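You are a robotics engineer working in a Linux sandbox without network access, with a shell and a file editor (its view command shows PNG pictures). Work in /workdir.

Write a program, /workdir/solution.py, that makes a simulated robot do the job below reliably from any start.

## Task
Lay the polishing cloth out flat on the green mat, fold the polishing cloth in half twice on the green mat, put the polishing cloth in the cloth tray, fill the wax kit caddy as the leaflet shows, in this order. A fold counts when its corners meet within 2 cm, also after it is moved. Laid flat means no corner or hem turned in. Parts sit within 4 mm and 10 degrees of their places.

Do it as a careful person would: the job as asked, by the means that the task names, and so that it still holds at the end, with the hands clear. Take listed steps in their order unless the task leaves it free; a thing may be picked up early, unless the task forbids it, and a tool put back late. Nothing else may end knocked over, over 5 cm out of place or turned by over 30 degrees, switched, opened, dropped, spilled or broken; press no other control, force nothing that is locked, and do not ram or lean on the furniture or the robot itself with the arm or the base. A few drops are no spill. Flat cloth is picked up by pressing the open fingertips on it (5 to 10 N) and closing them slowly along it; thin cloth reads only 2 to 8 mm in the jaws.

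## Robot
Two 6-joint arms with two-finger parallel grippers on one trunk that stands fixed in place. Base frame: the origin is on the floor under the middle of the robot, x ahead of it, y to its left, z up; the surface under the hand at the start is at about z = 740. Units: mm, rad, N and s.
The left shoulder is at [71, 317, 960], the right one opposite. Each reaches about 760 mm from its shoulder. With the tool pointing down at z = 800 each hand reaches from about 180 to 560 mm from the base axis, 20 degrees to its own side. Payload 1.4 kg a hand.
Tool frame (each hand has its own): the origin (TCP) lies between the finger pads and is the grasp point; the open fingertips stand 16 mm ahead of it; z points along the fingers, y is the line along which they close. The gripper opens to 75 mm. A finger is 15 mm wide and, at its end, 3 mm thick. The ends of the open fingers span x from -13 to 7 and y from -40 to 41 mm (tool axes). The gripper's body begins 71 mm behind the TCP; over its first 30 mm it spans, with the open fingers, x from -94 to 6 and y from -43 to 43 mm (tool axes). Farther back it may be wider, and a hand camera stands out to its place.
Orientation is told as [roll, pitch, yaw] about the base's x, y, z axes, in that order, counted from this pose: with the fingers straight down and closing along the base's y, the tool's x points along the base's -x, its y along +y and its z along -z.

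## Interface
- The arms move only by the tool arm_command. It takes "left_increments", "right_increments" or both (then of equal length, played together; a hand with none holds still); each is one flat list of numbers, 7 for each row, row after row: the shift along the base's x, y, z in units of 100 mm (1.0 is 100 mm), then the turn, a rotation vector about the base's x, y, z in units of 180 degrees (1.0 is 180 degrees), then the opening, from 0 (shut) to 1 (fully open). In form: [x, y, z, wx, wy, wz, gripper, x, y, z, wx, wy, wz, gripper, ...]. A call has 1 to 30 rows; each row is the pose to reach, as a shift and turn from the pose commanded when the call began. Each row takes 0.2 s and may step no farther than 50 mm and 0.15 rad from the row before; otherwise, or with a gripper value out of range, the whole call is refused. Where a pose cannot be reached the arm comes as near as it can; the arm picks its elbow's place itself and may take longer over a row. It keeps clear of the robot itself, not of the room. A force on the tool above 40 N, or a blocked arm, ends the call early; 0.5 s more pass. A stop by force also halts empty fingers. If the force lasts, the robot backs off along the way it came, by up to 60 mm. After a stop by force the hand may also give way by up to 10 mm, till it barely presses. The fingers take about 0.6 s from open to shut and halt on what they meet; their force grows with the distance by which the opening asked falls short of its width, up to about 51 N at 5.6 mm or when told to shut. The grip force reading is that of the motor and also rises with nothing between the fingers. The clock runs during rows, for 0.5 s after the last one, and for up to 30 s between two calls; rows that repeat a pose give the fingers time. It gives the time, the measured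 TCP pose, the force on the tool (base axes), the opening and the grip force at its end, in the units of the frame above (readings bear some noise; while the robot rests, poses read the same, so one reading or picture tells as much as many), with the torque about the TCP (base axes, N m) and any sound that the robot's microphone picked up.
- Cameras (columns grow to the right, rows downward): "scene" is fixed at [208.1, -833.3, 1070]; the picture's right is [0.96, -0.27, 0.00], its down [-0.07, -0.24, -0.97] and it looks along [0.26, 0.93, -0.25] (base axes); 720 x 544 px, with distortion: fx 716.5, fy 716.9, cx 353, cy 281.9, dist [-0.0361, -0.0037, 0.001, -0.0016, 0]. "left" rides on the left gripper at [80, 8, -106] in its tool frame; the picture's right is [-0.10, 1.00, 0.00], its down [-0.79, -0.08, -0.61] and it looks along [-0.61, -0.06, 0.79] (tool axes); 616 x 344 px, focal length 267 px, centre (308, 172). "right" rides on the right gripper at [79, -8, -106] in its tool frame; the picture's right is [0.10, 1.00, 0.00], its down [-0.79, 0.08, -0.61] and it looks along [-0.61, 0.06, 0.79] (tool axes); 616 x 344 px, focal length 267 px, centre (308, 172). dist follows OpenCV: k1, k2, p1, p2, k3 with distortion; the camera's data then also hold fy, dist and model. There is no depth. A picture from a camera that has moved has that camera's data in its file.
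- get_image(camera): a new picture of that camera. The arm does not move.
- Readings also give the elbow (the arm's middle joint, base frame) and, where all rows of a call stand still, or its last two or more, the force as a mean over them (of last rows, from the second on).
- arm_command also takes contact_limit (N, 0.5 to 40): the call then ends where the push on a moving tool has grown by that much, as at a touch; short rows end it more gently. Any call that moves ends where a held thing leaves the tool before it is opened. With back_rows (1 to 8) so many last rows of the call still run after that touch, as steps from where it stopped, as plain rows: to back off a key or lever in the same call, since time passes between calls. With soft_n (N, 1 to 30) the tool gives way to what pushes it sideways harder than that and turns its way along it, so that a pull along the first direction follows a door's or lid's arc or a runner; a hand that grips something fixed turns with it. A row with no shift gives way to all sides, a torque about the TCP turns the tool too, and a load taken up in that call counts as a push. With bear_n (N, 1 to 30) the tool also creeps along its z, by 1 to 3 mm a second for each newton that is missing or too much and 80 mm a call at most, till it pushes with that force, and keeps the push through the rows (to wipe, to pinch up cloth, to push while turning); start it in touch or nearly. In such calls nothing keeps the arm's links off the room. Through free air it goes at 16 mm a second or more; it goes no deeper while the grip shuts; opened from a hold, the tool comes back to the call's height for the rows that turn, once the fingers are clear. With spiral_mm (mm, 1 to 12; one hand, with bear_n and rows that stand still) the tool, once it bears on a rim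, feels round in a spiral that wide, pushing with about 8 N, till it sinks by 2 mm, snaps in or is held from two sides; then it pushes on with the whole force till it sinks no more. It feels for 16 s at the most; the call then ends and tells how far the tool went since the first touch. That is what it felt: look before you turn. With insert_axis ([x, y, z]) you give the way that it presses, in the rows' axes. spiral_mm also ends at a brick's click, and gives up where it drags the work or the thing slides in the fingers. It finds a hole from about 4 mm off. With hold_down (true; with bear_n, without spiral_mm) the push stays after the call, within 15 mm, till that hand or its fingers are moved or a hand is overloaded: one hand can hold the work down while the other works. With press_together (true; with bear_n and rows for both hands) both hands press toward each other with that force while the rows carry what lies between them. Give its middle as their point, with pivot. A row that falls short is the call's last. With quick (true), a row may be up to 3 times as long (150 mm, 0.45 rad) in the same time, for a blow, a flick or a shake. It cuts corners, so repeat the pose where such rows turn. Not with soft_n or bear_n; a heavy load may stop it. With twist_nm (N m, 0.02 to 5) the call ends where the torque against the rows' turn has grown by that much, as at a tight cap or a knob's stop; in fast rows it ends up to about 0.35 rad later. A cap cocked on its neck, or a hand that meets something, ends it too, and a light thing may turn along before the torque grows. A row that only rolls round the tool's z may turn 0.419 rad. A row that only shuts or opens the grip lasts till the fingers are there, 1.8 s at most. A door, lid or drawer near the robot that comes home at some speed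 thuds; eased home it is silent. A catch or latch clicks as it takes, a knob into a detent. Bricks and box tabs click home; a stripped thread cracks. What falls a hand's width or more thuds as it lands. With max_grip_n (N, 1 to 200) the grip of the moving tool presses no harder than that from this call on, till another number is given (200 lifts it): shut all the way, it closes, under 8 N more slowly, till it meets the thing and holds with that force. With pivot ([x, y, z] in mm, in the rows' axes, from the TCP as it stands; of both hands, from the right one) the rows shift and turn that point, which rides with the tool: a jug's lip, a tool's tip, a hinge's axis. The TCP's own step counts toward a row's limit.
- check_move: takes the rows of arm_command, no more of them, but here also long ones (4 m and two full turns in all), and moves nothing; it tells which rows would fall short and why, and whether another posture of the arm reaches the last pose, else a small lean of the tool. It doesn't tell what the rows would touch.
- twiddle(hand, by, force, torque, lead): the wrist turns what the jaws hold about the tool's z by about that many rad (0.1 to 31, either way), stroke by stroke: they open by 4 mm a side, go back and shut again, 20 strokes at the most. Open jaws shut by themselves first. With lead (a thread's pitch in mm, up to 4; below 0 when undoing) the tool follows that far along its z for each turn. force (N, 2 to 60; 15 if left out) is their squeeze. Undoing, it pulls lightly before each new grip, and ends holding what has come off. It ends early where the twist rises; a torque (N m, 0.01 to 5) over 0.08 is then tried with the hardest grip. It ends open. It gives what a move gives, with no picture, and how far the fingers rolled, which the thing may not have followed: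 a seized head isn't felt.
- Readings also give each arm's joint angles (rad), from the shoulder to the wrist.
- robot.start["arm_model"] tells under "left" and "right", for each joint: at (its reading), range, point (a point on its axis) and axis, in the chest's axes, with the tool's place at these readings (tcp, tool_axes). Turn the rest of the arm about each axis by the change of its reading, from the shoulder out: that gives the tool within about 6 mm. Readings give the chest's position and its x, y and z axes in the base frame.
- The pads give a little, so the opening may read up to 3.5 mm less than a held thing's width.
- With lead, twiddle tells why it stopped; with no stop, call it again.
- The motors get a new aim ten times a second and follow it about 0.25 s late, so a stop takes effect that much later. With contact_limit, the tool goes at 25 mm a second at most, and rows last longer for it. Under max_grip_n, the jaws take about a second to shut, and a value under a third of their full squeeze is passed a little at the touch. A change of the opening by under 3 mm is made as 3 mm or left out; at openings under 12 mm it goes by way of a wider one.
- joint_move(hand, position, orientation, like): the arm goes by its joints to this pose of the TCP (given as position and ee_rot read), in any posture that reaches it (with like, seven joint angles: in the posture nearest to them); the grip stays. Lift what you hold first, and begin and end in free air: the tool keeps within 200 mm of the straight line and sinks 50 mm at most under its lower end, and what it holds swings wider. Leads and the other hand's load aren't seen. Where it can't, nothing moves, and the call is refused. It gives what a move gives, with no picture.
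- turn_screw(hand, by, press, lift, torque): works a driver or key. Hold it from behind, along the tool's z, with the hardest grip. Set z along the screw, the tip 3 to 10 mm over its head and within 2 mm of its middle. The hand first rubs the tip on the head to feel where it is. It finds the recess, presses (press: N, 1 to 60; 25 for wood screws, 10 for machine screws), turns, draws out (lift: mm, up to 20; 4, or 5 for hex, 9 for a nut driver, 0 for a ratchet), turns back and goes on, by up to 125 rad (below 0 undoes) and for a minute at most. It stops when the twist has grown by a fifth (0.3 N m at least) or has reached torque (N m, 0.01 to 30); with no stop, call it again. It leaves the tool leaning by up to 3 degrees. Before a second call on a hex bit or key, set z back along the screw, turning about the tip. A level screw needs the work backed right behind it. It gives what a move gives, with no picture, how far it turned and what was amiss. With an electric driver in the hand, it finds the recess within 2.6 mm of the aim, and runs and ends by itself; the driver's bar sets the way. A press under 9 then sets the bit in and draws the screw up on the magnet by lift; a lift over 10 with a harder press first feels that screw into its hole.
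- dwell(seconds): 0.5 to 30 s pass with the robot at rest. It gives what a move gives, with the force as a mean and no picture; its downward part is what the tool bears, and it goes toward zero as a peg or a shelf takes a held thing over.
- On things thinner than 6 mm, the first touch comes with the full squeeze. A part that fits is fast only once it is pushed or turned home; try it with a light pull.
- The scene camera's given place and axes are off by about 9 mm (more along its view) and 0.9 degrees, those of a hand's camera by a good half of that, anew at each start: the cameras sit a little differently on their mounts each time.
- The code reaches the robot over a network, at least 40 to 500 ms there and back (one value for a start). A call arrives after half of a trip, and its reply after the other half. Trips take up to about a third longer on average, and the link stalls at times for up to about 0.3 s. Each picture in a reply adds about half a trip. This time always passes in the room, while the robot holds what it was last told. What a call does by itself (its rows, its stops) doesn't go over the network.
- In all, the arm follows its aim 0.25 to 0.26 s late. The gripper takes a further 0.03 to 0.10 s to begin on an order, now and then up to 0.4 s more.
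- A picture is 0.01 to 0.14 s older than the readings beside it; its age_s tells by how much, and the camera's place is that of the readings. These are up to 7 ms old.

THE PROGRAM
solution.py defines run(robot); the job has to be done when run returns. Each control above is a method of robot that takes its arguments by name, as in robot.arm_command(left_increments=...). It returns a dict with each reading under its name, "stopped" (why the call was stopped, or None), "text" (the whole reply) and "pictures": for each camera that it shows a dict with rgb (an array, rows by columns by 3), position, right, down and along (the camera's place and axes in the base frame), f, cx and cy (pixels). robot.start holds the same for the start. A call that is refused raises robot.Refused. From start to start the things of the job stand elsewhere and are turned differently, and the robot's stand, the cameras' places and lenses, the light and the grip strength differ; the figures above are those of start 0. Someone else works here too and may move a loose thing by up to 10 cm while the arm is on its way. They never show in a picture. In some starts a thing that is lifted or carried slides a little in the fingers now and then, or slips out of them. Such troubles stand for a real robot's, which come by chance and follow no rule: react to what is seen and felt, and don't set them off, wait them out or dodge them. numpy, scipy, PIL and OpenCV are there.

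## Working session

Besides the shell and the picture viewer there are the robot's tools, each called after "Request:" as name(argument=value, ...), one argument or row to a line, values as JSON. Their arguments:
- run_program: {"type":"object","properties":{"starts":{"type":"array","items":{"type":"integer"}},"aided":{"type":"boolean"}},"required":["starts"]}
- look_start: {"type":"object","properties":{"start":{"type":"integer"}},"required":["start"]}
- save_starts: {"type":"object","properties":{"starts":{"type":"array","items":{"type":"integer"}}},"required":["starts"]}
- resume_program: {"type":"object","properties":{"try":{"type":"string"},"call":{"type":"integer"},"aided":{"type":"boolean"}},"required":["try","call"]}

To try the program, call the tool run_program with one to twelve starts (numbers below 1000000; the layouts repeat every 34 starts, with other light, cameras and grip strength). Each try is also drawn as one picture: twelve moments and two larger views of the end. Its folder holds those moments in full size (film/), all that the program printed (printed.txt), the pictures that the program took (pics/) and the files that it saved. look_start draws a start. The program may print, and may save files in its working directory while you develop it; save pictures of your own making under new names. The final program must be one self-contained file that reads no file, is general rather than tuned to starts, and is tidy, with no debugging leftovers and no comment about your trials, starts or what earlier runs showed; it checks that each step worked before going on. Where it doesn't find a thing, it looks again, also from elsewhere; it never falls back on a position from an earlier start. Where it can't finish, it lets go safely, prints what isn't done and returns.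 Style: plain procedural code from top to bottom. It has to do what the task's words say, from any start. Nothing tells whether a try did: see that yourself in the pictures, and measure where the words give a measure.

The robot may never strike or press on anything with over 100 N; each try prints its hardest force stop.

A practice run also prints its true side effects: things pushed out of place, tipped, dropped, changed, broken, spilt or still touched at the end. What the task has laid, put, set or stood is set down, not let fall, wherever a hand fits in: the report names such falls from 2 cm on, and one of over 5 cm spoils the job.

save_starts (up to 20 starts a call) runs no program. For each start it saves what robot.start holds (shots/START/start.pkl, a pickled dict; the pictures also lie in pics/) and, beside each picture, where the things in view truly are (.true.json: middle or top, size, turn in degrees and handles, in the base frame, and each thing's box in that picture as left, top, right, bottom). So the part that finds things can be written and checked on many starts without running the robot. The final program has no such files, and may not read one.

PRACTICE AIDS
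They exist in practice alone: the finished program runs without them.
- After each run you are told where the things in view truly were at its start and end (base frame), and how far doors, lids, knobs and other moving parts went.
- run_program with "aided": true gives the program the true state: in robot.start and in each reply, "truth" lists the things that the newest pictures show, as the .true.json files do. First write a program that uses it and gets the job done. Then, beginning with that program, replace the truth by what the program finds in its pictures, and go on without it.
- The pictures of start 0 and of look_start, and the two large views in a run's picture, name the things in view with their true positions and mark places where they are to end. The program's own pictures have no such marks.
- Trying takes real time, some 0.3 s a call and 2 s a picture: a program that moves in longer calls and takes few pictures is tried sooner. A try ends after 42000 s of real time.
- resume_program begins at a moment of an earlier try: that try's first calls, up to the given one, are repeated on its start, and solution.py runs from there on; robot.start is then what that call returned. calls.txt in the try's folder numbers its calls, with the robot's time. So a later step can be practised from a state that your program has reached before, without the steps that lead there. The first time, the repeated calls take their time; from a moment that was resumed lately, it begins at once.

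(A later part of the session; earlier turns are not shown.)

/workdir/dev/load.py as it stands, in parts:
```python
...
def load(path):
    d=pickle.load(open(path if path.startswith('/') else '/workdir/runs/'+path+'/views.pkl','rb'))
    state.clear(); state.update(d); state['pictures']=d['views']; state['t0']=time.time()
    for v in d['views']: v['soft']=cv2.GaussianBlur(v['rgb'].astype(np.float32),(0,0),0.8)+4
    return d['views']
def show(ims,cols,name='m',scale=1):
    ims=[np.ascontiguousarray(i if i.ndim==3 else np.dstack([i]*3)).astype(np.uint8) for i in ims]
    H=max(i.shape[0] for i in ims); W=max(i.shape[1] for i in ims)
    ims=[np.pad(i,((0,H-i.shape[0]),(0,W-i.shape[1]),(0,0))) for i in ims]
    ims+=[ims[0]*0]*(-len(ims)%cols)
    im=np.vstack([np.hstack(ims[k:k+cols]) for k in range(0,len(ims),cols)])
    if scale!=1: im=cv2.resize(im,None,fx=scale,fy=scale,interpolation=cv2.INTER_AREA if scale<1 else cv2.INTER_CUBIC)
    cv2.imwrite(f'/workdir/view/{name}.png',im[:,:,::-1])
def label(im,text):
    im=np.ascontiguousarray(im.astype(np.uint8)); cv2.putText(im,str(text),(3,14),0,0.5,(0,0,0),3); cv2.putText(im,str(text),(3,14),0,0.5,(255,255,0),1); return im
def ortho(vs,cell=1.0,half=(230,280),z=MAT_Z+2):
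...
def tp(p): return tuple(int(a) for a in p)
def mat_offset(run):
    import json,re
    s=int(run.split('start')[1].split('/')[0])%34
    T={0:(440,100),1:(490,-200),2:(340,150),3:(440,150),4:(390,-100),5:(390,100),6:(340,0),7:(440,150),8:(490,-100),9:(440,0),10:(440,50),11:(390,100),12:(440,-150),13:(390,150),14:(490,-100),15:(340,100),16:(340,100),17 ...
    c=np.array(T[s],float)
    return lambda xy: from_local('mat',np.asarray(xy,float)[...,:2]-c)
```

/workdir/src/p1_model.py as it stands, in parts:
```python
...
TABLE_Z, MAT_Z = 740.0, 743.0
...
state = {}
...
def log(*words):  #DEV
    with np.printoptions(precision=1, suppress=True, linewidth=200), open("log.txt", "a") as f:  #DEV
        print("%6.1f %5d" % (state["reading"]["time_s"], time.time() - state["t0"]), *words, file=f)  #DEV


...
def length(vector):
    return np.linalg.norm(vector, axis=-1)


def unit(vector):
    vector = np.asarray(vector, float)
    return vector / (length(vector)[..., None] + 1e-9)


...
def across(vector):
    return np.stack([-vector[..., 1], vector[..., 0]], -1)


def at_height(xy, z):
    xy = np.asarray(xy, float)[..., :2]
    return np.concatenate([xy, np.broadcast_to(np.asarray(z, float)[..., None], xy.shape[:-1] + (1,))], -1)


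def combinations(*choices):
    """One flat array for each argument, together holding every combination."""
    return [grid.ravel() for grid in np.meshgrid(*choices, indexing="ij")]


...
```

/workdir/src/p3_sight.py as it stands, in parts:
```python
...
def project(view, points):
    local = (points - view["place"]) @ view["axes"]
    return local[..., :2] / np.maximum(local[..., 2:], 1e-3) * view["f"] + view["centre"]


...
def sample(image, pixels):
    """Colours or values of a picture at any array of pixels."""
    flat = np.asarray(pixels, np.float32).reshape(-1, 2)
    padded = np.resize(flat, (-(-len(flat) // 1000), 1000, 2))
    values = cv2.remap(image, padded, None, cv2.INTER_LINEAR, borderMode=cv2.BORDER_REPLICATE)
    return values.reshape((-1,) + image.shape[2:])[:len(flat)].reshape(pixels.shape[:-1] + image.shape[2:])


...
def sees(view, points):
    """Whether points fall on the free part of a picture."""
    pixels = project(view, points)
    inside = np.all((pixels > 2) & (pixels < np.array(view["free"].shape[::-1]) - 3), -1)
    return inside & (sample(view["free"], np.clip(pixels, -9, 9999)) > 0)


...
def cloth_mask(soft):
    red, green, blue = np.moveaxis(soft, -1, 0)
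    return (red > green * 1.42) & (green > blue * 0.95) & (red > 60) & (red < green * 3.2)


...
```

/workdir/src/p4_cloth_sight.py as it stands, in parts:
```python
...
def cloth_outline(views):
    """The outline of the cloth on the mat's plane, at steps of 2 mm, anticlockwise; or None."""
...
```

View /workdir/view/a.png

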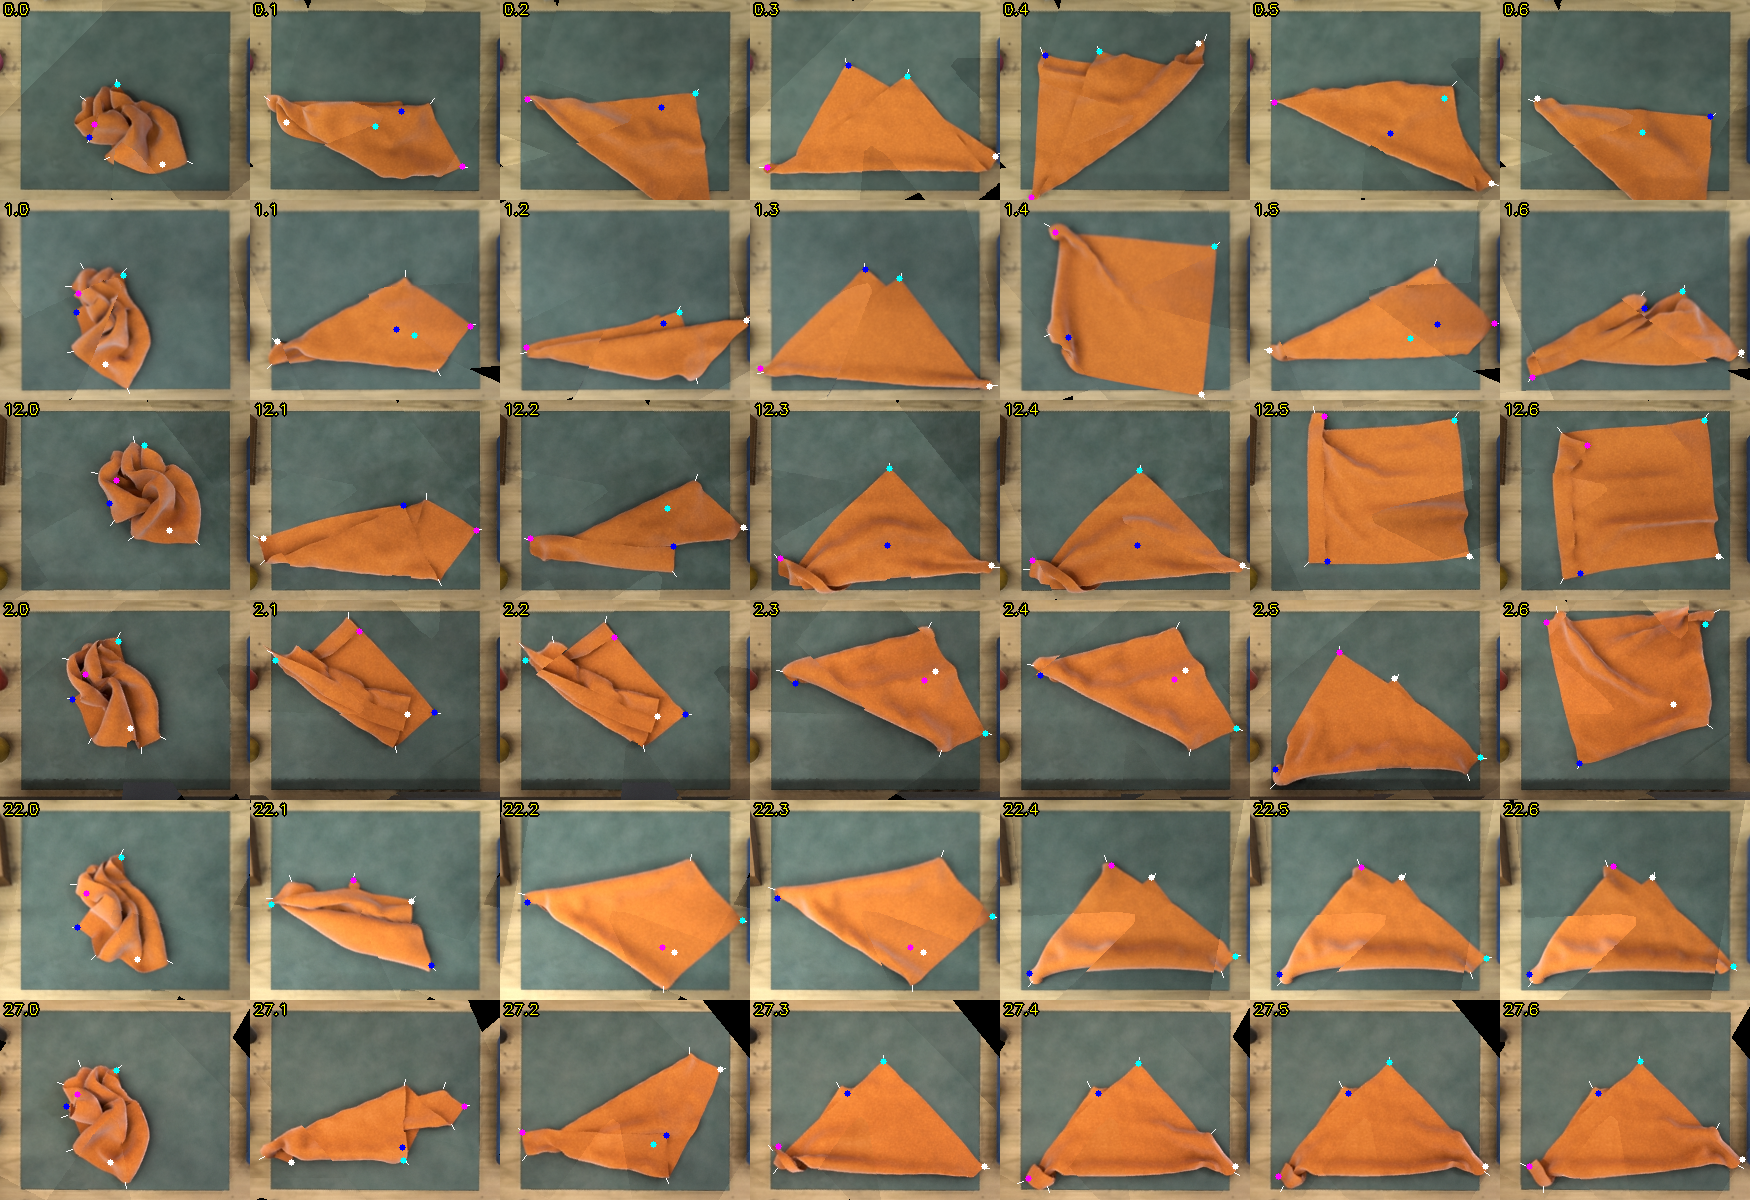

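View /workdir/view/b.png

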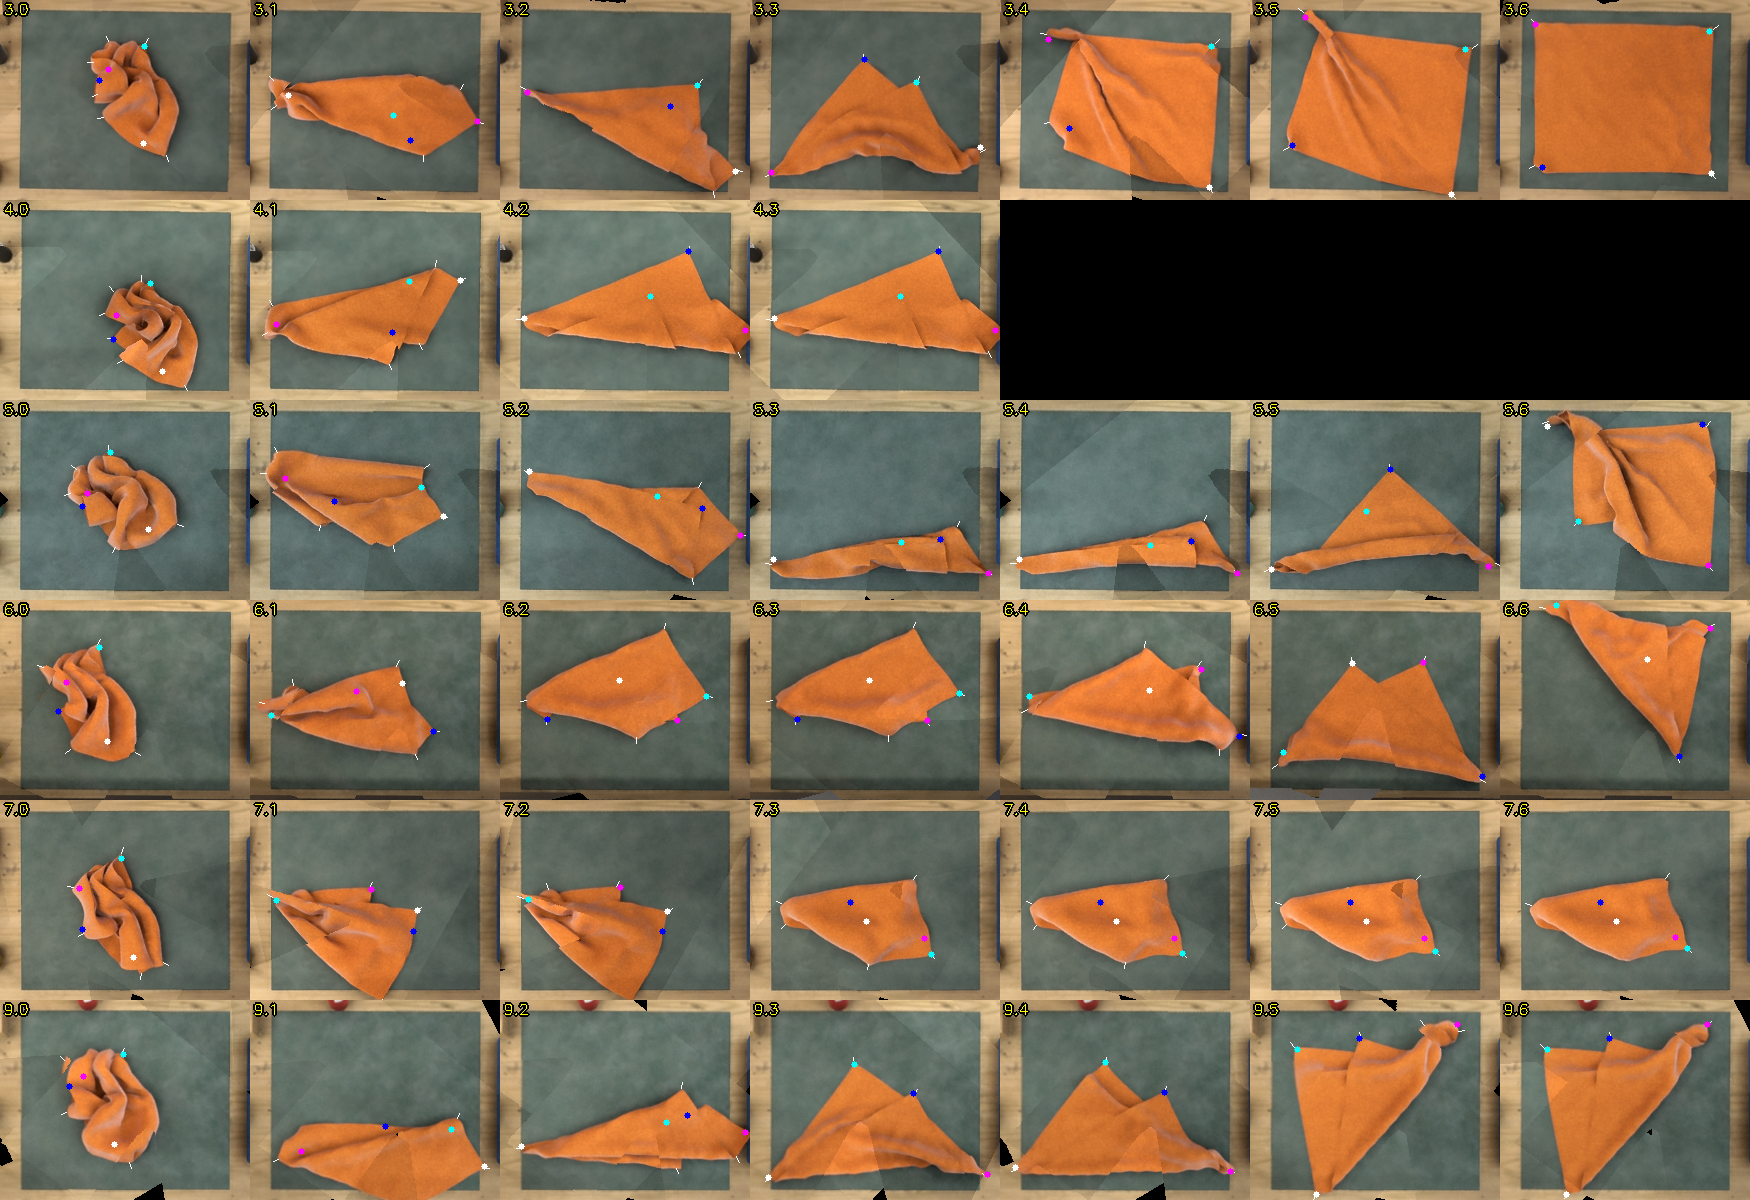

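```bash
cd /workdir/dev; cat > t6.py <<'E'
from load import *
def line_contrast(views,first,second):
    line=second-first; n=across(unit(line))
    share=np.linspace(0,1,int(length(line)/2))[:,None,None,None]
    bend=np.arange(-9,9.1,0.75)
    a,b=combinations(bend,bend)
    best=[]
    off=np.arange(-14,14.1,0.75)
    P=at_height(first+share[:,:,0]*line+off[:,None]*n,MAT_Z+3)   # along, off, 3
    for v in views:
        ok=sees(v,P).all(1)
        if ok.mean()<0.7: continue
        g=np.log(sample(v['rgb'].astype(np.float32)@np.float32([.5,.35,.15])+4,project(v,P)))
        g=gaussian_filter1d(g,1.0,axis=1)
        d=g[:,4:]-g[:,:-4]
        d=d-gaussian_filter1d(d,5,axis=1)
        d[~ok]=0
        idx=np.round((a[:,None]+(b-a)[:,None]*share.ravel())/0.75+d.shape[1]/2).astype(int)
        best.append(np.abs(d[np.arange(len(d)),idx].sum(1)/ok.sum()).max())
    return best
ims=[]
for s,k in [(0,3),(1,3),(3,3),(6,5),(9,3),(9,4),(22,4),(22,5),(27,3),(2,5),(0,4),(9,5)]:
    p=f'009_start{s}'; V=load(p); conv=mat_offset(p); nums=state['surveys'][k]; vs=[V[i-1] for i in nums]
    t=[t for n,tag,t in state['truths'] if n==nums[-1]][0]; c=conv(t['own_corners']); z=np.array(t['own_corners'])[:,2]-743
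    o=cloth_outline(vs)
    im,pix=ortho(vs,1.0,(200,250))
    im=np.clip((im.astype(float)-np.median(im[cloth_mask(im.astype(np.float32))],0))*4+128,0,255).mean(2); im=np.dstack([im]*3).astype(np.uint8)
    out=[]
    for i in (0,2):
        a,b=c[i],c[i+1]
        pts=a+np.linspace(0,1,60)[:,None]*(b-a)
        depth=np.array([cv2.pointPolygonTest(o.astype(np.float32),tuple(map(float,q)),True) for q in pts])
        ins=np.nonzero(depth>10)[0]
        if len(ins)>10:
            f,g=pts[ins[0]],pts[ins[min(len(ins)-1,25)]]
            if depth[ins[:8]].mean()<depth[ins[-8:]].mean(): f,g=pts[ins[-1]],pts[ins[max(-len(ins),-25)]]
            r=np.array(line_contrast(vs,f,g))*1000; out.append((i,r))
            for q in (f,g): cv2.circle(im,tp(pix(q)),2,(255,0,0) if i==0 else (0,255,0),-1)
    print(s,k,z,out)
    ims.append(label(im,f'{s}.{k}'))
show(ims,4,scale=0.8)
E
python3 t6.py
```

```text
0 3 [15.  5. 12. 11.] [(0, array([13.9, 17.4])), (2, array([14.8, 13.3]))]
1 3 [ 1.  2. 12.  1.] [(0, array([5.2, 5.2])), (2, array([7.3, 8.7, 8.7]))]
3 3 [3. 4. 1. 1.] [(0, array([7.3, 5.8, 7.4]))]
6 5 [2. 1. 1. 2.] [(0, array([ 9.4, 10.3, 10.7])), (2, array([8.9, 9.4]))]
9 3 [10.  3.  1.  1.] [(0, array([33.6, 31.4, 32.9])), (2, array([44.8, 25.4]))]
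9 4 [1. 5. 2. 1.] [(0, array([43.8, 41.5])), (2, array([46.3]))]
22 4 [1. 2. 1. 1.] [(0, array([40.8, 31.1, 19.6])), (2, array([5.9]))]
22 5 [1. 3. 1. 1.] [(0, array([17.7, 15.4])), (2, array([7.6]))]
27 3 [33.  1.  1.  1.] [(2, array([6.4, 5.8, 5.9]))]
2 5 [1. 3. 1. 1.] [(0, array([52.3, 60.3, 51.3])), (2, array([10.1, 10.1]))]
0 4 [ 6.  1. 21. 13.] [(0, array([32.3, 49.6]))]
9 5 [1. 8. 3. 1.] [(2, array([34.4,  6.1, 44.9]))]
```

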